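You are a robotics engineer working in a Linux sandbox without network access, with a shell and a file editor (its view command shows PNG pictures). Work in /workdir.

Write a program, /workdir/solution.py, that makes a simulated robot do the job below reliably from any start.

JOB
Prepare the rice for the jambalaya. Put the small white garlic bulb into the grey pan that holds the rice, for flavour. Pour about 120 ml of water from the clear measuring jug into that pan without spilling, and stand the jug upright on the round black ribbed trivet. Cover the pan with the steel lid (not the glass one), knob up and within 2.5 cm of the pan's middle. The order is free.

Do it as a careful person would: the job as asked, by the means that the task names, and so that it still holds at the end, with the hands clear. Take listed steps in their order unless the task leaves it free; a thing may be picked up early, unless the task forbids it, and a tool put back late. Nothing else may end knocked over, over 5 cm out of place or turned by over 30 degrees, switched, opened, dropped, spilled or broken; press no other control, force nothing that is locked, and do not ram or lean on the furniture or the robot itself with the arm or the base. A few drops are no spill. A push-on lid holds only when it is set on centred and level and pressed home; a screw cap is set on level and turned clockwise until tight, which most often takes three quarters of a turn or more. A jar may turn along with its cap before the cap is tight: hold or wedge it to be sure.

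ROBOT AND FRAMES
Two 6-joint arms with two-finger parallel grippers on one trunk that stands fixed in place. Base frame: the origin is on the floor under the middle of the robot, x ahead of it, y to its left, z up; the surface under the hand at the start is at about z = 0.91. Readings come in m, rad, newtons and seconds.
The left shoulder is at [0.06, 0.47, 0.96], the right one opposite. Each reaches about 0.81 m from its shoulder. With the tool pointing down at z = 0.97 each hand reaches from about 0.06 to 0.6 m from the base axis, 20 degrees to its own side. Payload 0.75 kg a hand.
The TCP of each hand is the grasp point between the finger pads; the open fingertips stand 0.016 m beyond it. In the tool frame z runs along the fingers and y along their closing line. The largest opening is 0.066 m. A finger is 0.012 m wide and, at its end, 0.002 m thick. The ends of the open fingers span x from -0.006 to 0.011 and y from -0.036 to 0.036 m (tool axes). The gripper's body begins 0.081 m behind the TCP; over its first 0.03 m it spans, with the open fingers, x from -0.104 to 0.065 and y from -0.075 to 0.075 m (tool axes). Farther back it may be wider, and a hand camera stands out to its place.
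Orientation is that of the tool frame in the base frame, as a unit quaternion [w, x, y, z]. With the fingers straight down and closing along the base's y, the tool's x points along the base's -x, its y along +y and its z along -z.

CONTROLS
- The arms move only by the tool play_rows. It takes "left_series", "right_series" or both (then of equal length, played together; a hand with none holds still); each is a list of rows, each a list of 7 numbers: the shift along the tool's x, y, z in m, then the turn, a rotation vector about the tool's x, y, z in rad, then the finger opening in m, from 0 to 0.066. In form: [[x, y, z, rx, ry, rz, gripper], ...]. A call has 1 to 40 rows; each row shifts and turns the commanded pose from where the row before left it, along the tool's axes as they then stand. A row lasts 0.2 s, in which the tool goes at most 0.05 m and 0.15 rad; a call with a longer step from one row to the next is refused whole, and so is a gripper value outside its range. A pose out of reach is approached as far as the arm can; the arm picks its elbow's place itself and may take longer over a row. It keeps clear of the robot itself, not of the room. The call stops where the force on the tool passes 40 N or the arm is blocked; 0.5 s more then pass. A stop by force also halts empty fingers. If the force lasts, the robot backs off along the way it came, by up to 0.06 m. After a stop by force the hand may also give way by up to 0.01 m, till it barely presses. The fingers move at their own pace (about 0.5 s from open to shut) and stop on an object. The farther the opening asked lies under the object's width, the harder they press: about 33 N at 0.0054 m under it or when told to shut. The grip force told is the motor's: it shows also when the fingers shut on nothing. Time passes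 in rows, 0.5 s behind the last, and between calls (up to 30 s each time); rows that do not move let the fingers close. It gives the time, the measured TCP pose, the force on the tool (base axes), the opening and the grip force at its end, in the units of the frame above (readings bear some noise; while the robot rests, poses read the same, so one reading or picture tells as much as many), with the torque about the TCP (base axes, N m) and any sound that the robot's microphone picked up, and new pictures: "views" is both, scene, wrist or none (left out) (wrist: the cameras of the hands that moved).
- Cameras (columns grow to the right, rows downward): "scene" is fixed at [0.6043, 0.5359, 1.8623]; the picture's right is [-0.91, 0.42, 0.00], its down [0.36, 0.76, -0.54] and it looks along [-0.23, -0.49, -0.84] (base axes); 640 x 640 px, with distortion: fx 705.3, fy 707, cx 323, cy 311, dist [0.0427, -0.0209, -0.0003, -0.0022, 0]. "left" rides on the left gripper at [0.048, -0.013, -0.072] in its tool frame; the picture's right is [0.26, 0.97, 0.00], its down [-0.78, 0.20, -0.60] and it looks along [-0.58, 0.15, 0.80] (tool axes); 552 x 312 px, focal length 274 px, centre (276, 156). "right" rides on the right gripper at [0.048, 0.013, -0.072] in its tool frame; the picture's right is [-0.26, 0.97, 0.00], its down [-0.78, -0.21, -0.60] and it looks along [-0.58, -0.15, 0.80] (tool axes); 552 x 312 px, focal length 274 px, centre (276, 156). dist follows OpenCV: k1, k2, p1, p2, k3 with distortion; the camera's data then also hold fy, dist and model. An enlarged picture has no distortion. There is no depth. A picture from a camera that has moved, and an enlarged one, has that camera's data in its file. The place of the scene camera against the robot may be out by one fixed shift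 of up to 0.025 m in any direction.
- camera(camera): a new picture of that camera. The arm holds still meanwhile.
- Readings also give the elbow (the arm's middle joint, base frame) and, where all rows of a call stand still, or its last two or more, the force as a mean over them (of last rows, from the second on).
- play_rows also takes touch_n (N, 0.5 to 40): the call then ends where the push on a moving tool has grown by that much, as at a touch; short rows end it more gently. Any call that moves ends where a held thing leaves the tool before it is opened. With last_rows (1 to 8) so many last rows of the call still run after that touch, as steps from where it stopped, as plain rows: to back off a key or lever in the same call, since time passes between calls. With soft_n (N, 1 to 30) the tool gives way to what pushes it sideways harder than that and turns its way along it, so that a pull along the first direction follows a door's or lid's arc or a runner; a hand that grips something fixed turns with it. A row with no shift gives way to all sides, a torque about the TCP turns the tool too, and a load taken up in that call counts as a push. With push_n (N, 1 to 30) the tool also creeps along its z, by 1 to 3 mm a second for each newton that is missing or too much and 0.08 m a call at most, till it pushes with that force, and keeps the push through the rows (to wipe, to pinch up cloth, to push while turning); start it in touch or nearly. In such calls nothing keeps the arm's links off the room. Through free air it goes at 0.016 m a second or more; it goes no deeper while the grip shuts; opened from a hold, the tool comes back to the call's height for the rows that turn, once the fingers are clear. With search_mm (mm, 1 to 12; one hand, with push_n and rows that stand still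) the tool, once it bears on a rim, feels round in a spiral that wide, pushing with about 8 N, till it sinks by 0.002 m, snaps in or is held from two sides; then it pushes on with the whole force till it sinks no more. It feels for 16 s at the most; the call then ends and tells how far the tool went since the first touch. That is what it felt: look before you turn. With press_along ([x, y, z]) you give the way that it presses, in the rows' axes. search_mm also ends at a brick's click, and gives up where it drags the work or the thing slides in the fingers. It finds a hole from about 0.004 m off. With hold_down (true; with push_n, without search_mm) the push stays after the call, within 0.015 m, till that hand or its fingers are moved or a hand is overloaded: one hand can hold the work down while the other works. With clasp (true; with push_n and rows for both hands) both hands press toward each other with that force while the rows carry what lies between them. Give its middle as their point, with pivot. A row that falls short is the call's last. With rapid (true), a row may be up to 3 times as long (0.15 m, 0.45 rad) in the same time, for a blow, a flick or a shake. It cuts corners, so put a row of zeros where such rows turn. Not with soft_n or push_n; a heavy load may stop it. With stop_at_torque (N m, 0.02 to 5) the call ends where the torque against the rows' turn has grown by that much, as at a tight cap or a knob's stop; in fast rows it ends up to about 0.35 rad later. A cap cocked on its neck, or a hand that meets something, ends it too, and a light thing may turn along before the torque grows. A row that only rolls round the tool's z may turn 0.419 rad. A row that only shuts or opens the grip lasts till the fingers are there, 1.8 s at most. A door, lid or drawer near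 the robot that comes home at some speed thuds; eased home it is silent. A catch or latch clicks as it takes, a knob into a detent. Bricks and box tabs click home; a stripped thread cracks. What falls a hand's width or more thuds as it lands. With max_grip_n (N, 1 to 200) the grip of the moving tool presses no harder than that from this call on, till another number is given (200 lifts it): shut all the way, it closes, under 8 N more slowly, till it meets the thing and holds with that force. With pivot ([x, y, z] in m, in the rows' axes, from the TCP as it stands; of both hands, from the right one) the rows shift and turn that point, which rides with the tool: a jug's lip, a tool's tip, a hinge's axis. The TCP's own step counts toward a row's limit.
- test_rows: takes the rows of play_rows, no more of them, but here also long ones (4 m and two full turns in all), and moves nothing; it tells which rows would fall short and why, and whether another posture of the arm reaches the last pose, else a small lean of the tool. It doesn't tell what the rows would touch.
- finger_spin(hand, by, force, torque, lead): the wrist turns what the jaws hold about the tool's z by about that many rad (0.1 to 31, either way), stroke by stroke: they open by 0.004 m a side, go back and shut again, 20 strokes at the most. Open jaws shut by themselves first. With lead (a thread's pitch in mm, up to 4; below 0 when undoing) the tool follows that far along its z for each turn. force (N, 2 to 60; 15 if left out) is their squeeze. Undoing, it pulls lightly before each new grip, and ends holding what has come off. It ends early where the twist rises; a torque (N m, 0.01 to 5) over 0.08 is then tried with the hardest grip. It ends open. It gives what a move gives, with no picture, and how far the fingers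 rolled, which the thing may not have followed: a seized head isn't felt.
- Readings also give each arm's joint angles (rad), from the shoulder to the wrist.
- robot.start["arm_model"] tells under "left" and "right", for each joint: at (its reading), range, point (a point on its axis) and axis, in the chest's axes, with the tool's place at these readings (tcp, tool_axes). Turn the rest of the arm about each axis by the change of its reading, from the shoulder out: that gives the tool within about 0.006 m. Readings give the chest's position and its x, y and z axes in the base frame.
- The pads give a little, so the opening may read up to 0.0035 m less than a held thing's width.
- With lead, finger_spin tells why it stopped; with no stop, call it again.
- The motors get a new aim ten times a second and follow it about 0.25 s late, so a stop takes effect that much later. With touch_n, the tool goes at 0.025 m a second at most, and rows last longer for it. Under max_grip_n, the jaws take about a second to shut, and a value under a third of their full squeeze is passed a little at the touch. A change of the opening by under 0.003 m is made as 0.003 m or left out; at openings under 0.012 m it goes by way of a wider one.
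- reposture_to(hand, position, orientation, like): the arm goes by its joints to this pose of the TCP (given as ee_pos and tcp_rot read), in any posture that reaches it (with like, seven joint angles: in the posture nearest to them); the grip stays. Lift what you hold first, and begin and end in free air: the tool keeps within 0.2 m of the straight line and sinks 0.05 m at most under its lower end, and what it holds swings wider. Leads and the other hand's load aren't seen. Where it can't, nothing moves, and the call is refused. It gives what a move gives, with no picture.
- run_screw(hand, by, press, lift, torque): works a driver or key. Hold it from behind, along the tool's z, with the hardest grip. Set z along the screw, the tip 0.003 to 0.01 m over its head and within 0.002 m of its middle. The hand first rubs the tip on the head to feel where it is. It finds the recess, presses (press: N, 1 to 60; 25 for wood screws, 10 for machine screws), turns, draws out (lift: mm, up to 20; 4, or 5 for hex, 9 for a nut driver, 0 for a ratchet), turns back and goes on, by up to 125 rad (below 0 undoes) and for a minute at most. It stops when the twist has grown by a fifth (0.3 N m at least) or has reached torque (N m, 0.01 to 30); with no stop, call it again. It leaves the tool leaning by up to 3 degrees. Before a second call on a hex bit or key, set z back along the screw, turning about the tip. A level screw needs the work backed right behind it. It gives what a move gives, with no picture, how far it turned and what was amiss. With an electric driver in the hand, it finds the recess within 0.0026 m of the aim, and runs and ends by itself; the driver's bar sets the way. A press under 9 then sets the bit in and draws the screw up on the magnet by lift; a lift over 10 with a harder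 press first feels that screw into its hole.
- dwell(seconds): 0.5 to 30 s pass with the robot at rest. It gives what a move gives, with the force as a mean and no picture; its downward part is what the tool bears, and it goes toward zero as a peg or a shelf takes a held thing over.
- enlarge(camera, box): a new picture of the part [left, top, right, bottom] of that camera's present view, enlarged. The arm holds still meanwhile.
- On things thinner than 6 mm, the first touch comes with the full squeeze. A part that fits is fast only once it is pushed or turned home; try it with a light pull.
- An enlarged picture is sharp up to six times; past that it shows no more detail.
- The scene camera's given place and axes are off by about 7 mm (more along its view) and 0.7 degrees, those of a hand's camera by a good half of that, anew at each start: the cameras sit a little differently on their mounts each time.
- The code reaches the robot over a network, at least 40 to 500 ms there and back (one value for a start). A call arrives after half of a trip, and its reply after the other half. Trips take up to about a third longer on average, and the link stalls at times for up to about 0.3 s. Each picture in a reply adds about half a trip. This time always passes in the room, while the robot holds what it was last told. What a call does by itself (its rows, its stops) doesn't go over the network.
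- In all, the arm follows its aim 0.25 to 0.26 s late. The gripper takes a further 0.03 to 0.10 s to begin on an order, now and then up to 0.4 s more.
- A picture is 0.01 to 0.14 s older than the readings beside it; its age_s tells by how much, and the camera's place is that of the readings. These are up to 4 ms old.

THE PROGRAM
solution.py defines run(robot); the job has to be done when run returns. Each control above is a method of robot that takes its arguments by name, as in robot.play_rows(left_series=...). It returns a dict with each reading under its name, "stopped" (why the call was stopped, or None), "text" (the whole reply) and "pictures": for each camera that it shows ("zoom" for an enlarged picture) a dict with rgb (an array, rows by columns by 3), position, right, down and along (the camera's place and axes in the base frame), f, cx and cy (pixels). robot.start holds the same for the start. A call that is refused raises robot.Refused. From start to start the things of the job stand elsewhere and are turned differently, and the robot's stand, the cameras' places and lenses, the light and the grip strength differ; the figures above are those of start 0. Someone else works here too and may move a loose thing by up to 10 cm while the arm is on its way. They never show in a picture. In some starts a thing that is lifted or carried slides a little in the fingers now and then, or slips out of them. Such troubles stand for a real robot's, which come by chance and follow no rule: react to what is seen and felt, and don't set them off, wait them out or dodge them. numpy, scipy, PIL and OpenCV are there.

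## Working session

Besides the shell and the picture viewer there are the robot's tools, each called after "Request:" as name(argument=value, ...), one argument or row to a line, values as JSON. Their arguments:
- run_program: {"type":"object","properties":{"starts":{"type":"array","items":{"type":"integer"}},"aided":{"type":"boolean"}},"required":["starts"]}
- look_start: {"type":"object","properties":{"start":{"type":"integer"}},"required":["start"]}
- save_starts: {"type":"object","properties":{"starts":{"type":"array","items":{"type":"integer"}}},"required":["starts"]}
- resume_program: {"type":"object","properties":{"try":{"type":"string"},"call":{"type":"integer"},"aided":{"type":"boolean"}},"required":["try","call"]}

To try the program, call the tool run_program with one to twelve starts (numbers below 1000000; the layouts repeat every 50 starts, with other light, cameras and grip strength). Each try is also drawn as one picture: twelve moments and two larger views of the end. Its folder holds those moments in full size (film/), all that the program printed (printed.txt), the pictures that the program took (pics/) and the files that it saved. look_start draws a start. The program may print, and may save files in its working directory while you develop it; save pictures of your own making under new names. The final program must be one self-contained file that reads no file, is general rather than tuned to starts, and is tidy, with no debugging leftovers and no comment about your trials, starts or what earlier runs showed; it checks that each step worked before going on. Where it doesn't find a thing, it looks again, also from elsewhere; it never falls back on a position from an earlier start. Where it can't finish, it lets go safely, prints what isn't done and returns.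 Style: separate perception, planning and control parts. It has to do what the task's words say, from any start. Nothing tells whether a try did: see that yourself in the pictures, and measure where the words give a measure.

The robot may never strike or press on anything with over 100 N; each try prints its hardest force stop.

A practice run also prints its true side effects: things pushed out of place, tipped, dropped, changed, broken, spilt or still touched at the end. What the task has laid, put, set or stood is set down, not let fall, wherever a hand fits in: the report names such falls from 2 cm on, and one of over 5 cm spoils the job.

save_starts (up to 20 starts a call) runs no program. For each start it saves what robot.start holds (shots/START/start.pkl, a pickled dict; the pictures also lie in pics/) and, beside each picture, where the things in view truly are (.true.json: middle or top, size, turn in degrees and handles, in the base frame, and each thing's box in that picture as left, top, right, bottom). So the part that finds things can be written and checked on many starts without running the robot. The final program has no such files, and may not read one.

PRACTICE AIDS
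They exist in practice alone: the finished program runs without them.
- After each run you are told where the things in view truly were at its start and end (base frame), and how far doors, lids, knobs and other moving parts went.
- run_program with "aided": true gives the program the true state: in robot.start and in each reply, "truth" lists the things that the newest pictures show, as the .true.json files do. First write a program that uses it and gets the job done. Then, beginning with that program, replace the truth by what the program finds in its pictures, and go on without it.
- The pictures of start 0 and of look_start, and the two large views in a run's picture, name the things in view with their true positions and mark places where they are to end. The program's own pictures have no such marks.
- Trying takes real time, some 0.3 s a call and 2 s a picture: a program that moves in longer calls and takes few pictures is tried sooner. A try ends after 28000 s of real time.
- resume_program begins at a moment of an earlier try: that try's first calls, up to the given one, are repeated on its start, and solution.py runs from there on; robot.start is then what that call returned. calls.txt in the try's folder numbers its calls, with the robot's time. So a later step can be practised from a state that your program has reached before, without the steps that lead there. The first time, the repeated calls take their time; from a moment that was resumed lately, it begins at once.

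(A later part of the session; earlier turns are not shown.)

```bash
cd /workdir && wc -l src/*.py && cat src/p6_arm.py
```

```text
   108 src/p0_head.py
   210 src/p1_engine.py
   199 src/p2_shapes.py
   316 src/p3_find.py
   185 src/p4_world.py
   549 src/p5_plan.py
   293 src/p6_arm.py
   444 src/p7_job.py
  2304 total


# ======================================================================================
# Control: one arm
# ======================================================================================

ROW_TIME, MOST_ROWS, ROW_SHIFT, ROW_TURN = 0.2, 40, 0.048, 0.145
BRISK, STEADY, GENTLE = (0.16, 0.6), (0.1, 0.45), (0.035, 0.2)  # speeds of shift and of turn
# How far the joints trail their commands, turning backward and forward, and how a full jug adds to it.
FRICTION = np.array([[0.0, -0.036, -0.008, -0.003, -0.011, 0.0], [0.0, 0.0, 0.009, 0.005, 0.002, 0.0]])
AT_EASE = 0.4 * FRICTION.sum(axis=0)  # leads with which the arm neither lifts nor presses
JUG_SAG = np.array([0.0, -0.015, -0.007, 0.0, 0.0, 0.0])
NUDGE = np.array([0.002, 0.008, 0.004, 0.003, 0.003, 0.003])  # what a joint that sticks is given more
# With the elbow straighter than this, shoulder and elbow must not work against each other,
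# or their friction adds up to what reads as a hard push.
STRETCHED, STRETCHED_WITH_JUG, WELL_BENT = 0.95, 1.3, 1.5


def eased(route, speed):
    """One pose for each row along a route, with a soft start and a soft end."""
    places, axes = in_steps(route, speed[0] * ROW_TIME / 4, speed[1] * ROW_TIME / 4)
    index, last, poses = 0, len(places) - 1, []
    while index < last:
        index += min(4, len(poses) + 1, max((last - index + 1) // 2, 1))
        poses.append(Pose(places[index], axes[index]))
    return poses


def strokes(side, route, stretched, sway):
    """A route cut into strokes in which shoulder and elbow of a stretched arm take turns.

    The hand rises first and sinks afterwards, so it strays upward only, by a sway of the elbow at most.
    """
    done, ahead = [[route[0]]], list(route[1:])
    while ahead:
        a, b = done[-1][-1], ahead[0]
        begin, end = joints_of(side, [a, b])[:, 1:3]
        rise, sink = np.maximum([begin - end, end - begin], 0) @ [2, 1]
        tight = min(begin[1], end[1]) < stretched
        if tight and (min(rise, sink) > sway or a.gap_to(b)[0] > 0.06):
            ahead.insert(0, a.towards(b, 0.5))
        elif tight and min(rise, sink) > 0.004:
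            top = with_arm_at(side, a.towards(b, rise / (rise + sink)), *np.minimum(begin, end))
            done[-1].append(top)
            done += [[top, b], [ahead.pop(0)]]
        else:
            done[-1].append(ahead.pop(0))
    return [stroke for stroke in done if len(stroke) > 1]


class Leads:
    """How far each joint's command has to be ahead of it; every move teaches this anew."""

    def __init__(self):
        self.edges, self.stretched = FRICTION.copy(), STRETCHED

    def bear_jug(self):
        self.edges, self.stretched = self.edges + JUG_SAG, max(self.stretched, STRETCHED_WITH_JUG)

    @staticmethod
    def weights(joints):
        """The shoulder's friction grows with the reach that it bears."""
        return np.array([1, max(wrist_reach(joints[1], joints[2])[0], 0.25) / 0.45, 1, 1, 1, 1])

    def along(self, path, lead):
        """Commands for a path of joint angles, which begins with this lead, and the way each joint turns last.

        Shoulder and elbow of a stretched arm lean the same way, and change sides together in a short halt.
        """
        turning, leaning, slack, commands = np.zeros(6), np.zeros(6), path[0], []
        for before, joints in zip(path, path[1:]):
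            beyond = joints - slack - np.clip(joints - slack, -0.0015, 0.0015)
            leaned, slack = leaning, slack + beyond
            turning, leaning = (np.where(beyond == 0, last, np.sign(beyond)) for last in (turning, leaning))
            tight = joints[2] < self.stretched and beyond[1:3].any()
            if tight:
                leaning[1:3] = np.sign(beyond[1:3] @ [2, 1])
            share = 0.5 + leaning * np.where(leaning == turning, 0.5, 0.37)
            wanted = (self.edges[0] + share * (self.edges[1] - self.edges[0])) * self.weights(joints)
            change = (wanted - lead) * np.abs(leaning)
            if tight and (leaning != leaned)[1:3].any() and np.abs(change[1:3]).max() > 0.01:
                commands += [before + lead + change / 2, before + lead + change]
                lead = lead + change
            else:
                lead = lead + np.clip(change, -0.03, 0.03)
            commands.append(joints + lead)
        return np.array(commands), turning

    def learn(self, path, turning, reached):
        """With the wrist nearly straight, roll and spin do the same, and only their sum tells anything."""
        error = wrapped(path[-1] - reached)
        doubtful = error[3] / (1 + (np.sin(reached[4]) / 0.3) ** 2)
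        error = wrapped(error + doubtful * np.array([0, 0, 0, -1, 0, np.cos(reached[4])]))
        stuck = (np.abs(reached - path[0]) < 0.002) & (error * turning > 0.003)
        change = (0.8 * error + stuck * turning * NUDGE) / self.weights(reached)
        self.edges = np.clip(self.edges + change * [turning < 0, turning > 0], FRICTION - 0.045, FRICTION + 0.03)


class Arm:
    """Moves one hand by poses in the world.

    The motors' reading is off from the true pose by an offset and a twist, which sightings
    correct. The reading in turn trails the command, which the leads make up for.
    """

    def __init__(self, robot, side):
        self.robot, self.side = robot, side
        self.read(robot.start)
        self.command, self.opening, self.leads = self.reading, FULLY_OPEN, Leads()
        self.offset, self.twist, self.may_lean = np.zeros(3), np.eye(3), False
        self.load, self.grip_width, self.offset_when_empty = None, 0.0, self.offset
        picture = robot.start["pictures"][side]
        self.reported_mount = self.reading.inverse() @ View.reported_camera(picture)
        self.mount = camera_mount(picture, self.reading, self.width)

    def read(self, reply):
        w, x, y, z = reply[f"{self.side}_tcp_rot"]
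        self.reading = Pose(np.array(reply[f"{self.side}_ee_pos"]), Rotation.from_quat([x, y, z, w]).as_matrix())
        self.width = reply[f"{self.side}_gripper_width"]
        self.elbow = np.array(reply[f"{self.side}_elbow"])

    @property
    def tool(self):
        return Pose(self.reading.at + self.offset, self.reading.axes @ self.twist)

    @property
    def held(self):
        return self.tool @ self.load.in_tool

    def correct_to(self, tool):
        self.offset, self.twist = tool.at - self.reading.at, self.reading.axes.T @ tool.axes

    def correct_by_load(self, seen):
        """Correct the arm and the hold by the pose in which the held thing is seen."""
        drop = (self.tool.at - seen(self.load.held_at))[2]
        self.load.held_at = self.load.held_at + UP * max(drop - 0.01, 0.0)
        self.correct_to(Pose(seen(self.load.held_at), self.tool.axes))
        self.load.axes = self.tool.axes.T @ seen.axes

    @property
    def joints(self):
        return joints_of(self.side, [self.reading])[0]

    def blocks(self):
        """Corners of the convex parts of arm and hand; the last four are the fingers'."""
        cube = 0.03 * np.array([[x, y, z] for x in (-1, 1) for y in (-1, 1) for z in (-1, 1)])
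        joints = [self.tool.advanced(-HAND_LENGTH).at, self.elbow + self.offset, shoulder_of(self.side) + self.offset]
        return ([np.concatenate([a + cube, b + cube]) for a, b in zip(joints, joints[1:])]
                + [self.tool(block.reshape(-1, 3)) for block in hand_blocks(self.width)])

    def view(self):
        """A new picture from the hand's camera, without the fingers and what they hold."""
        picture = self.robot.camera(camera=self.side)["pictures"][self.side]
        self.reading = View.reported_camera(picture) @ self.reported_mount.inverse()
        view = View(picture, self.tool @ self.mount)
        for side in (1, -1):
            view.hide(self.tool(np.concatenate([finger_corners(self.width, side, z) for z in (0.016, -0.045, -0.07)])))
        if self.load:
            view.hide(self.held(self.load.shape.hull))
        return view

    def rows_for(self, commands):
        rows = []
        for before, after in zip([self.command] + commands, commands):
            distance, angle = before.gap_to(after)
            count = int(max(distance / ROW_SHIFT, angle / ROW_TURN)) + 1
            for part in range(count):
                begin, end = (before.towards(after, share / count) for share in (part, part + 1))
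                step = begin.inverse() @ end
                rows.append(([*step.at.tolist(), *rotvec_of(step.axes).tolist(), self.opening], end))
        return rows

    def play(self, commands):
        """Send rows through these commanded poses; gives the reason if they were cut short."""
        rows = self.rows_for(commands)
        for first in range(0, len(rows), MOST_ROWS):
            series, ends = zip(*rows[first:first + MOST_ROWS])
            reply = self.robot.play_rows(**{f"{self.side}_series": list(series)})
            self.read(reply)
            short = re.search(r"out of reach.*?row (\d+)", reply["text"])
            reset = reply["stopped"] or "is now the measured" in reply["text"]
            self.command = self.reading if reset else ends[int(short[1]) - 1 if short else -1]
            hitch = reply["stopped"] or ((short or reset) and "out of reach")
            if self.load and self.width < min(0.4 * self.grip_width, self.load.grip.thinnest):
                raise Setback(f"the {self.forget_load().shape.name} slipped out of the fingers")
            if hitch:
                return hitch
        return None

    def follow(self, readings, learn):
        commanded, present, *ahead = joints_of(self.side, [self.command, self.reading] + readings)
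        path = [present, *np.clip(ahead, JOINT_LOW + 0.04, JOINT_HIGH - 0.04)]
        commands, turning = self.leads.along(path, commanded - present)
        hitch = self.play(tool_poses(self.side, commands))
        if learn and not hitch:
            self.leads.learn(path, turning, self.joints)
        return hitch

    def hold_with(self, leads):
        """Stay in place, with leads that set no joint going."""
        self.play(tool_poses(self.side, [self.joints + leads * Leads.weights(self.joints)]) * 2)

    @contextmanager
    def leaning_freely(self):
        """Meanwhile only the TCP follows the routes, and the hand leans as it must to keep the elbow still."""
        self.may_lean = True
        try:
            yield
        finally:
            self.may_lean = False

    def paced(self, route, speed):
        """One pose for each row along a route that begins with the present reading."""
        if not self.may_lean:
            return [pose for stroke in strokes(self.side, route, self.leads.stretched, 0.9 * speed[0])
                    for pose in eased(stroke, speed)]
        shoulder = shoulder_of(self.side)
        span = np.linalg.norm(self.reading.advanced(-HAND_LENGTH).at - shoulder)
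        return [leant(pose, pose.advanced(-HAND_LENGTH).at, shoulder, span) for pose in eased(route, speed)]

    def move(self, route, speed, rest=1, learn=True):
        """Go along a route. A stop that the friction of a stretched arm may have set off is no reason to give up."""
        route = [within_reach(self.side, Pose(pose.at - self.offset, pose.axes @ self.twist.T)) for pose in route]
        for _ in range(4):
            route = [self.reading] + route
            readings = self.paced(route, speed)
            hitch = self.follow(readings + readings[-1:] * max(rest, 3 - len(readings)), learn)
            if not hitch:
                return
            if self.joints[2] > WELL_BENT:
                break
            self.leads.stretched = max(self.leads.stretched, self.joints[2] + 0.15)
            self.hold_with(self.leads.edges.mean(axis=0))
            poses = eased(route, speed)
            gaps = [distance + 0.1 * angle for distance, angle in map(self.reading.gap_to, poses)]
            route = poses[int(np.argmin(gaps)) + 2:-1:3] + poses[-1:]
        raise Setback(f"the {self.side} arm did not get through: {hitch}")

    def settle(self, goal, tolerance):
        for _ in range(3):
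            distance, angle = self.tool.gap_to(goal)
            if distance < tolerance and (self.may_lean or angle < 10 * tolerance):
                return
            self.move([goal], GENTLE)

    def go(self, route, speed, tolerance):
        self.move(route, speed)
        self.settle(route[-1], tolerance)
        distance, angle = self.tool.gap_to(route[-1])
        if distance > 0.02 + tolerance or angle > rad(9):
            raise Setback(f"the {self.side} hand did not get where it was sent")

    def sink(self, goal, farthest):
        """Go down to a goal, and on till the hand stays behind; then rest on what stops it. Tells if anything did."""
        self.move([goal.shifted(UP * 0.018)], (0.045, 0.25), learn=False)
        free = self.tool.at[2] - goal.at[2] - 0.018
        for depth in np.arange(0.004, farthest, 0.007):
            self.move([goal.shifted(-UP * depth)], (0.02, 0.2), learn=False)
            if level_distance(self.tool.at, goal.at) > 0.025 or self.tool.gap_to(goal)[1] > rad(9):
                raise Setback(f"the {self.side} hand strayed on its way down")
            if self.tool.at[2] - goal.at[2] + depth - free > 0.005:
                self.hold_with(AT_EASE)
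                return True
        return False

    def lower(self, goal):
        if not self.sink(goal, 0.04):
            raise Setback(f"nothing bears the {self.load.shape.name}")

    def slide(self, shift):
        """Shift the load a little on what bears it, and follow it if it sinks."""
        self.move([self.tool.shifted(shift - UP * 0.004)], (0.02, 0.2), rest=2, learn=False)
        self.hold_with(AT_EASE)

    def set_fingers(self, opening):
        self.opening = opening
        self.play([self.command])

    def grip(self, load):
        self.set_fingers(0.0)
        if self.width < load.grip.thinnest:
            raise Setback(f"the fingers missed the {load.shape.name}")
        self.load, self.grip_width, self.offset_when_empty = load, self.width, self.offset

    def forget_load(self):
        load, self.load, self.offset, self.leads = self.load, None, self.offset_when_empty, Leads()
        self.opening = load.opening
        return load

    def release(self):
        self.forget_load()
        self.play([self.command])
        self.play([self.command] * 2)
```

```bash
cd /workdir && sed -n 1,420p src/p7_job.py
```

```text
# ======================================================================================
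# The job
# ======================================================================================

ATTEMPTS, MOST_ROUNDS = 6, 9
MOST_MISSING = 20  # of the water, when the jug's scale is read at the end
HIGHEST_FALL = 0.048  # of the garlic, where the hand does not fit into the pan
GRASP_PLANS = {GARLIC: Planner.garlic_grasp, LID: Planner.lid_grasp, JUG: Planner.jug_grasp}


class Job:
    def __init__(self, robot):
        self.robot, self.world = robot, World()
        self.left, self.right = self.arms = Arm(robot, "left"), Arm(robot, "right")
        self.scene = SceneCamera(robot, self.world, self.arms)
        self.world_shift = np.zeros(3)  # of the world against the robot's own frame
        self.twist_over_pan = np.eye(3)
        self.taken_from = {}  # the place on the counter of each thing that has been picked up
        self.dosing = None

    def planner(self, arm):
        return Planner(arm.side, arm.offset, arm.twist, self.world, self.scene.eye)

    @staticmethod
    def route_of(plan, purpose):
        if plan.cost == np.inf:
            raise Setback(f"there is no clear way to {purpose}")
        return plan.route[1:]

    # ---- getting about

    def travel(self, arm, goal):
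        arm.move(self.planner(arm).travel(arm.tool, goal).route[1:], BRISK)

    def carry(self, arm, goal):
        plan = self.planner(arm).carry(arm.tool, goal, arm.load)
        arm.go(self.route_of(plan, f"carry the {arm.load.shape.name}"), STEADY, 0.006)

    def way_back(self, arm):
        plan = self.planner(arm).put_back(arm.tool, arm.load, self.taken_from[arm.load.shape])
        return self.route_of(plan, f"a place for the {arm.load.shape.name} on the counter")

    def stand_by(self, arm):
        """Take an empty hand to the side, and a full one back over the place of its load."""
        if arm.load and level_distance(arm.held.at, self.taken_from[arm.load.shape]) > 0.07:
            self.carry(arm, self.planner(arm).lift(self.way_back(arm)[-1], arm.load)[-1])
        elif not arm.load and arm.tool.gap_to(parking_pose(arm.side))[0] > 0.07:
            self.travel(arm, parking_pose(arm.side))

    def look_down_at(self, arm, point):
        self.travel(arm, self.planner(arm).viewpoint(point, arm.mount))

    # ---- looking

    def search_with_hands(self, shape):
        for x, y in [(0.42, 0.15), (0.42, -0.2), (0.42, 0.38), (0.42, -0.4), (0.62, 0.2), (0.62, -0.25)]:
            arm = self.left if y > 0 else self.right
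            if arm.load:
                continue
            self.look_down_at(arm, np.array([x, y, COUNTER]))
            view = arm.view()
            self.stand_by(arm)
            found = self.world.candidates(view, JUG_BODY if shape is JUG else shape, 0.025, 0.04)
            sighting = found[0] if found and found[0].merit > 0.62 else None
            if sighting and shape is JUG:
                sighting = with_heading(view, sighting.pose)
            if sighting:
                self.world.poses[shape] = Pose(sighting.pose.at * [1, 1, 0] + UP * COUNTER, yawed(sighting.pose.yaw))
                self.scene.confirm(shape, self.world[shape])
                return True
        return False

    def find(self, shape):
        """Bring a thing's place up to date: by a close look, a wide one, or from the hands."""
        if shape in self.world.poses and self.scene.confirm(shape, self.world[shape], 0.4):
            return
        for arm in self.arms:
            self.stand_by(arm)
        if not (self.scene.find(shape) or self.search_with_hands(shape)):
            raise Setback(f"the {shape.name} is nowhere to be seen")

    def still_there(self, shape):
        if self.scene.drift(shape) > 0.008:
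            raise Setback(f"the {shape.name} is not where it was")

    def calibrate(self, arm, angle):
        """See all standing things from the hand, and take any difference for an error of the arm."""
        sighting = register(arm.view(), self.world.poses, arm.tool.at, angle)
        if sighting and level_distance(sighting.pose(arm.tool.at), arm.tool.at) < 0.035:
            arm.correct_to(sighting.pose.inverse() @ arm.tool)

    def home_in(self, arm, shape, across):
        """See one thing from the hand, and take the difference for an error of the arm; tells if it was seen."""
        known, view = self.world[shape], arm.view()
        self.world.hide_others(view, shape, known)
        tilt, least = (0.002, SURELY_GARLIC) if shape is GARLIC else (0.065, 0.4)
        sighting = locate(view, shape, known, across, min(across, 0.025), tilt, least)
        if sighting:
            arm.correct_to(known @ sighting.pose.inverse() @ arm.tool)
        else:
            self.still_there(shape)
        return bool(sighting)

    def measure_load(self, arm):
        """Correct the arm and the hold by how the scene camera sees the held thing; gives the pose seen."""
        sighting = arm.load.shape is not GARLIC and self.scene.sight_held(arm, arm.held)[1]
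        if sighting:
            arm.correct_by_load(sighting.pose)
        return sighting and sighting.pose

    # ---- picking up

    def aim(self, arm, shape, across):
        """Correct the arm near a thing. The clear jug shows too little of itself there to the hand's camera."""
        if shape is JUG:
            self.still_there(shape)
            arm.correct_to(self.scene.sight_tool(arm) or arm.tool)
        else:
            self.home_in(arm, shape, across)

    def approach(self, arm, shape):
        """Look at a thing from above, choose a grasp and go to its start; gives the grip and the way in."""
        self.find(shape)
        arm.offset, arm.opening = self.world_shift, FULLY_OPEN
        arm.twist = self.twist_over_pan if arm is self.left else np.eye(3)
        self.look_down_at(arm, self.world[shape](UP * shape.height / 2))
        if shape is not GARLIC:
            self.calibrate(arm, rad(8))
        elif not (self.home_in(arm, shape, 0.045) or self.home_in(arm, shape, 0.07)):
            self.world.rule_out_garlic()
            raise Setback("what looked like the garlic is something else")
        plan = GRASP_PLANS[shape](self.planner(arm), arm.tool)
        *way, standoff, near, grasp = self.route_of(plan, f"the {shape.name}")
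        arm.go([*way, standoff], BRISK, 0.005)
        self.aim(arm, shape, 0.035 if shape is LID else 0.022)
        return plan.grip, standoff, near, grasp

    def close_in(self, arm, grip, near, grasp):
        shape = grip.shape
        arm.opening = min(grip.opening + 0.012, FULLY_OPEN)
        arm.go([near], STEADY, 0.003)
        self.aim(arm, shape, 0.014)
        arm.settle(near, 0.005)
        arm.go([near.towards(grasp, 0.42)], GENTLE, 0.003)
        arm.opening = grip.opening
        arm.go([grasp], GENTLE, 0.003)
        if shape is JUG:
            self.still_there(shape)
        else:
            self.home_in(arm, shape, 0.014)
            arm.settle(grasp, 0.004)
        arm.grip(Load.taken(grip, self.world[shape], arm.tool))
        if self.world[shape].at[2] < COUNTER + TRIVET_HEIGHT / 2:
            self.taken_from[shape] = self.world[shape].at

    def try_hold(self, arm):
        """Lift the load a little and see that it holds. The grip on the knob narrows when that slides."""
        shape = arm.load.shape
        _, free, up = self.planner(arm).lift(arm.tool, arm.load)
        if shape is JUG:
            arm.leads.bear_jug()
        arm.move([free.towards(up, 0.2)], GENTLE)
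        if shape is LID and arm.grip_width - arm.width > 0.0015:
            raise Setback(f"the {shape.name} slides in the fingers")
        seen = shape is JUG and self.measure_load(arm)
        if seen and seen.at[2] < COUNTER + 0.01:
            raise Setback(f"the {arm.forget_load().shape.name} did not come up with the hand")

    def pick(self, arm, shape):
        grip, standoff, near, grasp = self.approach(arm, shape)
        try:
            self.close_in(arm, grip, near, grasp)
            self.try_hold(arm)
        except Setback:
            if arm.load:
                arm.lower(grasp)
                arm.release()
            arm.set_fingers(grip.opening)
            arm.move([near, standoff], STEADY)
            raise
        del self.world.poses[shape]
        if shape is JUG and self.dosing:
            self.dosing.note_new_grip()

    def take_jug(self):
        """Take the jug by its handle. If the planner has it taken by the rim, that is to turn it first."""
        arm = self.right
        for _ in range(3):
            if not arm.load:
                self.pick(arm, JUG)
            if arm.load.grip is BY_HANDLE:
                return
            planner = self.planner(arm)
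            route = self.route_of(planner.restand(arm.tool, arm.load, planner.handy_stands(self.taken_from[JUG])),
                                  "turn the jug")
            self.put_down(arm, route)
        raise Setback("the jug's handle is out of reach")

    # ---- setting down

    def hold_at(self, arm, pose_for):
        """Bring the held thing, as the scene camera sees it, to the pose that goes with its present heading."""
        for _ in range(3):
            self.measure_load(arm)
            goal = pose_for(arm.held.yaw)
            distance, angle = arm.held.gap_to(goal)
            if distance > 0.004 or angle > rad(1.5):
                arm.go([arm.load.tool_for(goal)], GENTLE, 0.003)
            if distance < 0.015 and angle < rad(4):
                break
        return goal

    def set_down(self, arm, seat, support):
        plan = self.planner(arm).set_down(arm.tool, arm.load, seat)
        self.put_down(arm, self.route_of(plan, f"the {support.name}"), support)

    def put_down(self, arm, route, support=None):
        """Follow a route that ends over a support or the counter, lower the load onto it and take the hand away."""
        shape, seat = arm.load.shape, (route[-1] @ arm.load.in_tool).at - UP * HOVER
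        arm.go(route, STEADY, 0.006)
        seated = self.hold_at(arm, lambda heading: Pose(seat + UP * HOVER, yawed(heading))).shifted(-UP * HOVER)
        hover = arm.tool
        try:
            if support:
                self.still_there(support)
            arm.lower(arm.load.tool_for(seated))
            if support:
                self.still_there(support)
        except Setback:
            arm.move([hover], GENTLE)
            raise
        if support is PAN:
            self.ease_lid_in(arm, seated)
        arm.release()
        self.world.poses[shape] = seated
        arm.move([arm.tool.advanced(-0.06)], (0.05, 0.2))
        self.stand_by(arm)

    def ease_lid_in(self, arm, seated):
        """A lid whose skirt has caught on the rim is cocked, and drops in when it is slid toward its low side."""
        for _ in range(3):
            _, sighting = self.scene.sight_held(arm, seated)
            if not sighting or sighting.pose.tilt < rad(1.2):
                return
            arm.slide(0.004 * level_direction(bearing(sighting.pose.axes[:, 2])))

    def check_seated(self, shape, seat, tolerance):
        pose = self.scene.confirm(shape, self.world[shape], 0.4)
        if not pose:
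            raise Setback(f"the {shape.name} is not where it was set down")
        self.world.poses[shape] = self.scene.on_level(pose, seat[2] + shape.radius * np.sin(pose.tilt))
        if level_distance(self.world[shape].at, seat) > tolerance or pose.tilt > rad(8):
            raise Setback(f"the {shape.name} does not sit well")

    def go_over_pan(self, arm):
        """Take the garlic over the pan, by way of a look at the rim; gives that pose and the lowest one under it."""
        self.find(PAN)
        arm.offset, arm.twist = self.world_shift, self.twist_over_pan
        *way, entry, bottom = self.route_of(self.planner(arm).into_pan(arm.tool, arm.load), "the pan")
        peek = self.planner(arm).peek_at_pan(entry, arm.mount)
        if peek:
            arm.go([*way, peek], (0.12, 0.6), 0.012)
            self.calibrate(arm, rad(6))
            *way, entry, bottom = self.route_of(self.planner(arm).into_pan(arm.tool, arm.load), "the pan")
        arm.go([*way, entry], STEADY, 0.006)
        self.still_there(PAN)
        return entry, bottom

    def lay_in_pan(self, arm, entry, bottom):
        """Let the garlic go on the pan's floor, or as close over it as the rim lets the hand get."""
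        with arm.leaning_freely():
            try:
                arm.go([entry.towards(bottom, 0.3)], STEADY, 0.004)
                self.still_there(PAN)
                arm.sink(bottom, 0.012)
                self.still_there(PAN)
                if arm.tool.at[2] - arm.load.held_at[2] - COUNTER - PAN_FLOOR > HIGHEST_FALL:
                    raise Setback("the hand does not get deep enough into the pan")
                arm.release()
            finally:
                arm.move([entry.shifted(UP * 0.015)], (0.05, 0.3))

    # ---- pouring

    def water_in_hand(self):
        """The water in the held jug. While that is hard to make out, the jug is shown in other places.

        The hold is corrected only if the jug has turned in the fingers, so that the rounds of pouring compare well.
        """
        arm, readings = self.right, []
        for look in range(3):
            if look == 1:
                self.carry(arm, self.planner(arm).raised(arm.tool, 0.035))
            elif look == 2:
                self.stand_by(arm)
            view, sighting = self.scene.sight_held(arm, arm.held)
            if sighting:
                readings.append((sighting.snugness, water_in(view, sighting.pose)))
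                if sighting.snugness > CLEARLY_SEEN:
                    if (arm.held.inverse() @ sighting.pose).tilt > rad(2.2):
                        arm.correct_by_load(sighting.pose)
                    break
        if not readings:
            raise Setback("the jug in the hand cannot be made out")
        return max(readings)[1]

    def tip(self, heading, tilt):
        """Tip the jug over the pan, hold it till the stream has died down, and right it; gives the deepest pose."""
        arm, planner = self.right, self.planner(self.right)
        sweep = planner.tipping(arm.load, heading, tilt)

        def nod(to, speed, rest=1):
            arm.move([planner.nodded(arm.tool, arm.load, heading, to)], (0.05, speed), rest)

        try:
            arm.go(sweep[1:], (0.07, rad(13)), 0.008)
            self.still_there(PAN)
            nod(tilt - rad(1.5), rad(4))
            nod(tilt, rad(3), rest=12)
            deepest = arm.tool
            nod(tilt - LAST_NOD, rad(12))
            return deepest
        finally:
            if arm.load:
                way_back = [pose for pose in sweep[:0:-1] if (pose @ arm.load.in_tool).tilt < arm.held.tilt - rad(3)]
                arm.move(way_back + sweep[:1], (0.07, rad(14)), rest=4)

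    def pour(self):
        """Pour in rounds; the water's level shows what each has given, and so how far to tip the jug next.

        A jug that has turned in the fingers is taken to have had the lesser tilt, so as not to pour too much.
        """
        arm = self.right
        self.find(PAN)
        arm.go(self.route_of(self.planner(arm).pour(arm.tool, arm.load), "the side of the pan"), STEADY, 0.006)
        upright = self.hold_at(arm, lambda heading: pouring_pose(self.world[PAN], heading, 0.0))
        volume = self.water_in_hand()
        self.dosing = self.dosing or Dosing(volume)
        self.dosing.volume = volume
        while not self.dosing.enough:
            if self.dosing.rounds >= MOST_ROUNDS:
                raise Trouble("too little water came out of the jug")
            if arm.held.gap_to(upright)[0] > 0.025:
                self.carry(arm, arm.load.tool_for(upright))
            hold, deepest = arm.load.in_tool, self.tip(upright.yaw, self.dosing.next_tilt())
            volume = self.water_in_hand()
            self.dosing.note(volume, min((deepest @ hold).tilt, (deepest @ arm.load.in_tool).tilt))

    # ---- the steps

    def survey(self):
        """Find everything, then learn from a look into the pan how the world lies against the robot."""
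        for arm in self.arms:
            self.stand_by(arm)
        for shape in (PAN, LID, TRIVET, JUG, GARLIC):
            self.find(shape)
        self.world.note_jars(self.scene.view_of(self.scene.picture), 0.027)
        self.world.note_jars(self.right.view(), 0.04)
        self.look_down_at(self.left, self.world[PAN](UP * PAN_HEIGHT / 2))
        self.home_in(self.left, PAN, 0.075)
        self.calibrate(self.left, rad(6))
        self.still_there(PAN)
        self.world_shift, self.twist_over_pan = self.left.offset, self.left.twist

    def garlic_in_pan(self):
        """Look into the pan; the part of its floor that the rim hides counts if the counter is bare."""
        self.look_down_at(self.left, self.world[PAN](UP * PAN_HEIGHT / 2))
        self.calibrate(self.left, rad(6))
        inside = garlic_shows_in(self.left.view(), self.world[PAN])
        self.stand_by(self.left)
        self.find(PAN)
        return inside or not self.scene.find(GARLIC)

    def add_garlic(self):
        arm = self.left
        if not arm.load:
            if GARLIC in self.taken_from and GARLIC not in self.world.poses and self.garlic_in_pan():
                return
            self.pick(arm, GARLIC)
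        self.lay_in_pan(arm, *self.go_over_pan(arm))
        if not self.garlic_in_pan():
            raise Setback("the garlic is not in the pan")

    def add_water(self):
        """Pour, stand the jug on the trivet, and read its scale once more as it stands."""
        self.take_jug()
        if not (self.dosing and self.dosing.enough):
            self.pour()
        self.find(TRIVET)
        self.set_down(self.right, self.world.jug_seat, TRIVET)
        self.world.water = self.dosing.volume
        self.check_seated(JUG, self.world.jug_seat, 0.035)
        print(f"Water poured into the pan: {self.dosing.at_first - self.world.water:.0f} ml")
        if self.world.water - self.dosing.volume + self.dosing.missing > MOST_MISSING:
            self.dosing.volume = self.world.water
            raise Setback("too little water is in the pan")

    def cover_pan(self):
        if not self.left.load:
            self.pick(self.left, LID)
        self.find(PAN)
        self.set_down(self.left, self.world.lid_seat, PAN)
        self.check_seated(LID, self.world.lid_seat, 0.019)

    def attempt(self, step):
        """Try a step again after a setback. A load with which it has failed twice is put back, to be taken anew."""
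        for _ in range(ATTEMPTS - 1):
            try:
                for arm in self.arms:
                    if arm.load and arm.load.setbacks == 2:
                        self.put_down(arm, self.way_back(arm))
                return step()
            except Setback as setback:
                print(f"Trying again, because {setback}.")
                for arm in self.arms:
                    if arm.load:
                        arm.load.setbacks += 1
        return step()
```

```bash
cd /workdir && sed -n 420,450p src/p7_job.py; cat src/p4_world.py; cat src/p0_head.py
```

```text
        return step()

    def wind_up(self):
        """Put back whatever is still held, and take the hands away."""
        for arm in self.arms:
            try:
                if arm.load:
                    self.put_down(arm, self.way_back(arm))
                self.stand_by(arm)
            except (Trouble, self.robot.Refused) as trouble:
                print(f"The {arm.side} arm stays where it is, because {trouble}.")


def run(robot):
    job = Job(robot)
    steps = [("find the things", job.survey), ("put the garlic into the pan", job.add_garlic),
             ("pour the water and stand the jug on the trivet", job.add_water), ("cover the pan", job.cover_pan)]
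    for number, (_, step) in enumerate(steps):
        try:
            job.attempt(step)
        except (Trouble, robot.Refused) as trouble:
            print(f"Stopping, because {trouble}. Not done: " + ", ".join(name for name, _ in steps[number:]) + ".")
            job.wind_up()
            return
    print("Done.")


class World:
    """Where the things stand. A thing that is in a hand has no entry."""

    def __init__(self):
        self.poses, self.clutter, self.decoys = {}, [], []
        self.water = None  # in the jug, when it last stood and was clearly seen
        self.most_water = 280  # that it was seen to hold; a low guess till then

    def __getitem__(self, shape):
        return self.poses[shape]

    @property
    def lid_seat(self):
        return self[PAN].at + UP * (PAN_HEIGHT - LID_SKIRT)

    @property
    def jug_seat(self):
        return self[TRIVET].at + UP * TRIVET_HEIGHT

    def obstacles(self, besides=None):
        """Cylinders with their tops measured from the counter."""
        return self.clutter + [
            Cylinder(*pose([part.x, part.y, 0])[:2], part.radius, part.top + pose.at[2] - COUNTER, hollow=part.hollow)
            for shape, pose in self.poses.items() if shape is not besides for part in shape.bulk]

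    def has_room_for(self, shape, place):
        return all(level_distance(pose.at, place) > other.radius + shape.radius - 0.025
                   for other, pose in self.poses.items() if other is not shape)

    def rule_out_garlic(self):
        """Forget the garlic's place, and keep in mind that what the scene camera shows there is something else."""
        self.decoys.append(self.poses.pop(GARLIC).at)

    def is_decoy(self, shape, place):
        return shape is GARLIC and any(level_distance(decoy, place) < 0.025 for decoy in self.decoys)

    def note_jars(self, view, radius):
        for place in spice_jars(view):
            known = any(level_distance(place, [jar.x, jar.y]) < 0.05 for jar in self.clutter)
            apart = all(level_distance(place, pose.at) > shape.radius + 0.03 for shape, pose in self.poses.items())
            if apart and not known:
                self.clutter.append(Cylinder(place[0], place[1], radius, 0.106))

    def hide_others(self, view, shape, guess):
        """Ignore the pan where it stands in front of a thing on the counter, and the lid where it covers the pan."""
        if PAN in self.poses and guess.at[2] < COUNTER + 0.03 and level_distance(self[PAN].at, guess.at) > PAN_FLANGE:
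            eye = view.camera.at
            if shape is not PAN and level_distance(self[PAN].at, eye) < level_distance(guess.at, eye):
                view.hide(self[PAN](PAN.hull))
        if shape is PAN and LID in self.poses and self[LID].at[2] > COUNTER + PAN_HEIGHT / 2:
            view.hide(self[LID](LID.hull))

    def candidates(self, view, shape, vertical, tilt):
        """Sightings of a thing anywhere on the free counter, the likeliest first."""
        for other in (PAN, LID, TRIVET):
            if other in self.poses and other is not shape:
                view.hide(self[other](other.hull))
        tiles = [Pose(np.array([x, y, COUNTER]), np.eye(3))
                 for x in (0.35, 0.55, 0.75) for y in (-0.5, -0.3, -0.1, 0.1, 0.3, 0.5)]
        poses = [pose for pose in likely_poses(view, shape, tiles, 0.1, vertical, 60)
                 if self.has_room_for(shape, pose.at) and shape.plausible(view, pose)]
        sightings = [refine(view, shape, pose, tilt) for pose in poses[:8]]
        return sorted((each for each in sightings if each.merit > 0.35), key=lambda each: -each.merit)


class SceneCamera:
    """Finds and measures things with the fixed camera. Its frame, once levelled, is the world's."""

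    def __init__(self, robot, world, arms):
        self.robot, self.world, self.arms = robot, world, arms
        self.picture = robot.start["pictures"]["scene"]
        self.correction = None

    @property
    def eye(self):
        reported = np.array(self.picture["position"])
        return self.correction(reported) if self.correction else reported

    def view_of(self, picture, depth=np.inf):
        """A picture without those parts of the arms that are nearer than a depth."""
        camera = View.reported_camera(picture)
        view = View(picture, self.correction @ camera if self.correction else camera)
        for arm in self.arms:
            for block in arm.blocks():
                if np.linalg.norm(block - self.eye, axis=1).min() < depth:
                    view.hide(block)
        return view

    def overview(self):
        self.picture = self.robot.camera(camera="scene")["pictures"]["scene"]
        return self.view_of(self.picture)

    def close_up(self, point, radius, depth=np.inf):
        whole = self.view_of(self.picture)
        half = int(np.clip(radius * whole.pixels_per_metre(point), 54, min(whole.width, whole.height) // 2))
        middle = np.clip(whole.project(point), half, [whole.width - half, whole.height - half])
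        column, row = middle.astype(int).tolist()
        box = [column - half, row - half, column + half, row + half]
        return self.view_of(self.robot.enlarge(camera="scene", box=box)["pictures"]["zoom"], depth)

    def look_at(self, shape, guess):
        middle = guess(UP * shape.height / 2)
        if shape is JUG:
            view = self.close_up(middle, 0.145, np.linalg.norm(guess(UP * JUG_HEIGHT) - self.eye))
        else:
            view = self.close_up(middle, shape.radius + 0.03)
        self.world.hide_others(view, shape, guess)
        for arm in self.arms:
            if arm.load and arm.load.shape not in (shape, JUG):
                view.hide(arm.held(arm.load.shape.hull))
        return view

    def sight_held(self, arm, expected):
        """A view of the jug or the lid in a hand, and its sighting or None."""
        view = self.look_at(arm.load.shape, expected)
        if arm.load.shape is JUG:
            return view, locate_held_jug(view, expected)
        return view, locate_held_lid(view, expected, arm.tool.axes[:, 1])

    def sight_tool(self, arm):
        """The pose of an empty hand as its fingertips show it, or None."""
        view = self.close_up(arm.tool.at, 0.14, depth=0)
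        for block in arm.blocks()[:-4]:
            view.hide(block)
        return sight_fingers(view, arm.tool, arm.width, 0.028)

    def drift(self, shape):
        """How far a thing has moved from its known place: infinite if it is gone, and 0 if it is out of sight."""
        known = self.world[shape]
        view = self.look_at(shape, known)
        sighting = refine(view, shape, known, 0.015, 0.02 if shape is JUG else 1e-4, [0.008] * 3)
        if sighting.shown < 0.2:
            return 0.0
        if not sighting.beats(shape.least_support) or (shape is GARLIC and not shape.plausible(view, sighting.pose)):
            return np.inf
        return level_distance(self.on_level(sighting.pose, known.at[2]).at, known.at)

    def confirm(self, shape, guess, least=0.5):
        """Take a close look at a thing that stands at about this place and at this height.

        If it is there, enter it in the world and give its pose as seen.
        """
        view = self.look_at(shape, guess)
        sighting = locate(view, shape, guess, 0.028, 0.012, 0.02, least)
        if not (sighting and shape.plausible(view, sighting.pose)):
            return None
        pose, height = (sighting.pose, guess.at[2]) if self.correction else (self.level_by(sighting.pose), COUNTER)
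        if self.world.is_decoy(shape, self.on_level(pose, height).at):
            return None
        self.world.poses[shape] = self.on_level(pose, height)
        if shape is JUG and sighting.snugness > CLEARLY_SEEN:
            self.world.water = water_in(view, pose)
            self.world.most_water = max(self.world.most_water, self.world.water)
        return pose

    def level_by(self, standing):
        """Correct the camera's pose so that a thing stands upright on the counter."""
        rotation = righting(standing.axes)
        foot = standing.at * [1, 1, 0] + UP * COUNTER
        self.correction = Pose(foot - rotation @ standing.at, rotation)
        return self.correction @ standing

    def on_level(self, pose, height):
        """A pose stood upright, and slid along the line of sight to a height."""
        ray = pose.at - self.eye
        return Pose(pose.at + ray * (height - pose.at[2]) / ray[2], yawed(pose.yaw))

    def find(self, shape):
        """Look for a thing where it last was, then all over the picture, then all over it enlarged."""
        last, least = self.world.poses.pop(shape, None), SURELY_GARLIC if shape is GARLIC else 0.5
        if last and self.confirm(shape, last, least):
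            return True
        spots = [np.array([x, y, COUNTER]) for y in (0.15, -0.15, 0.45, -0.45) for x in (0.4, 0.7)]
        if last:
            spots.sort(key=lambda spot: level_distance(spot, last.at))
        for spot in [None] + spots:
            view = self.overview() if spot is None else self.close_up(spot, 0.27)
            sought, vertical = JUG_BODY if shape is JUG else shape, 0.008 if self.correction else 0.03
            for candidate in self.world.candidates(view, sought, vertical, 0.012)[:3 if spot is None else 1]:
                height = COUNTER if self.correction else candidate.pose.at[2]
                if self.confirm(shape, self.on_level(candidate.pose, height), least):
                    return True
        return False
"""Prepare the rice: water and garlic into the pan, jug onto the trivet, steel lid on the pan.

The file has four parts: perception (outline models fitted to pictures), planning (arm
kinematics and choice of poses), control (motion of one arm) and the job itself.
Lengths are in metres, angles in radians and volumes in millilitres.
"""
import re
from contextlib import contextmanager
from dataclasses import dataclass
from functools import cached_property, lru_cache
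from itertools import product

import cv2
import numpy as np
from scipy.spatial.transform import Rotation

COUNTER = 0.91
UP = np.array([0.0, 0.0, 1.0])
rad = np.radians


class Trouble(Exception):
    """The job cannot be carried on."""


class Setback(Trouble):
    """A step went wrong in a way that another attempt may mend."""


def unit(vector):
    return np.asarray(vector, float) / np.linalg.norm(vector)


def turn(rotvec):
    return cv2.Rodrigues(np.asarray(rotvec, float))[0]


def rotvec_of(rotation):
    return Rotation.from_matrix(rotation).as_rotvec()


def yawed(angle):
    return turn(UP * angle)


def level_direction(angle):
    return np.array([np.cos(angle), np.sin(angle), 0.0])


def bearing(vector):
    return np.arctan2(vector[1], vector[0])


def wrapped(angle):
    return (angle + np.pi) % (2 * np.pi) - np.pi


def righting(rotation):
    """The least turn that stands a frame's z upright."""
    axis = np.cross(rotation[:, 2], UP)
    return turn(axis * np.arccos(np.clip(rotation[2, 2], -1, 1)) / max(np.linalg.norm(axis), 1e-9))


def level_distance(a, b):
    return np.hypot(a[0] - b[0], a[1] - b[1])


@dataclass(frozen=True)
class Pose:
    """A place and an orientation; calling it takes points from its frame to the outer one."""
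    at: np.ndarray
    axes: np.ndarray

    def __call__(self, points):
        return np.asarray(points) @ self.axes.T + self.at

    def __matmul__(self, other):
        return Pose(self(other.at), self.axes @ other.axes)

    def inverse(self):
        return Pose(-self.axes.T @ self.at, self.axes.T)

    def shifted(self, shift):
        return Pose(self.at + shift, self.axes)

    def advanced(self, distance):
        return self.shifted(self.axes[:, 2] * distance)

    def turned(self, rotation, pivot):
        return Pose(pivot + rotation @ (self.at - pivot), rotation @ self.axes)

    def towards(self, other, share):
        swing = rotvec_of(other.axes @ self.axes.T)
        return Pose(self.at + share * (other.at - self.at), turn(share * swing) @ self.axes)

    def gap_to(self, other):
        """Distance and angle to another pose."""
        return np.linalg.norm(other.at - self.at), np.linalg.norm(rotvec_of(other.axes @ self.axes.T))

    @property
    def yaw(self):
        return bearing(self.axes[:, 0])

    @property
    def tilt(self):
        return np.arccos(np.clip(self.axes[2, 2], -1, 1))
```

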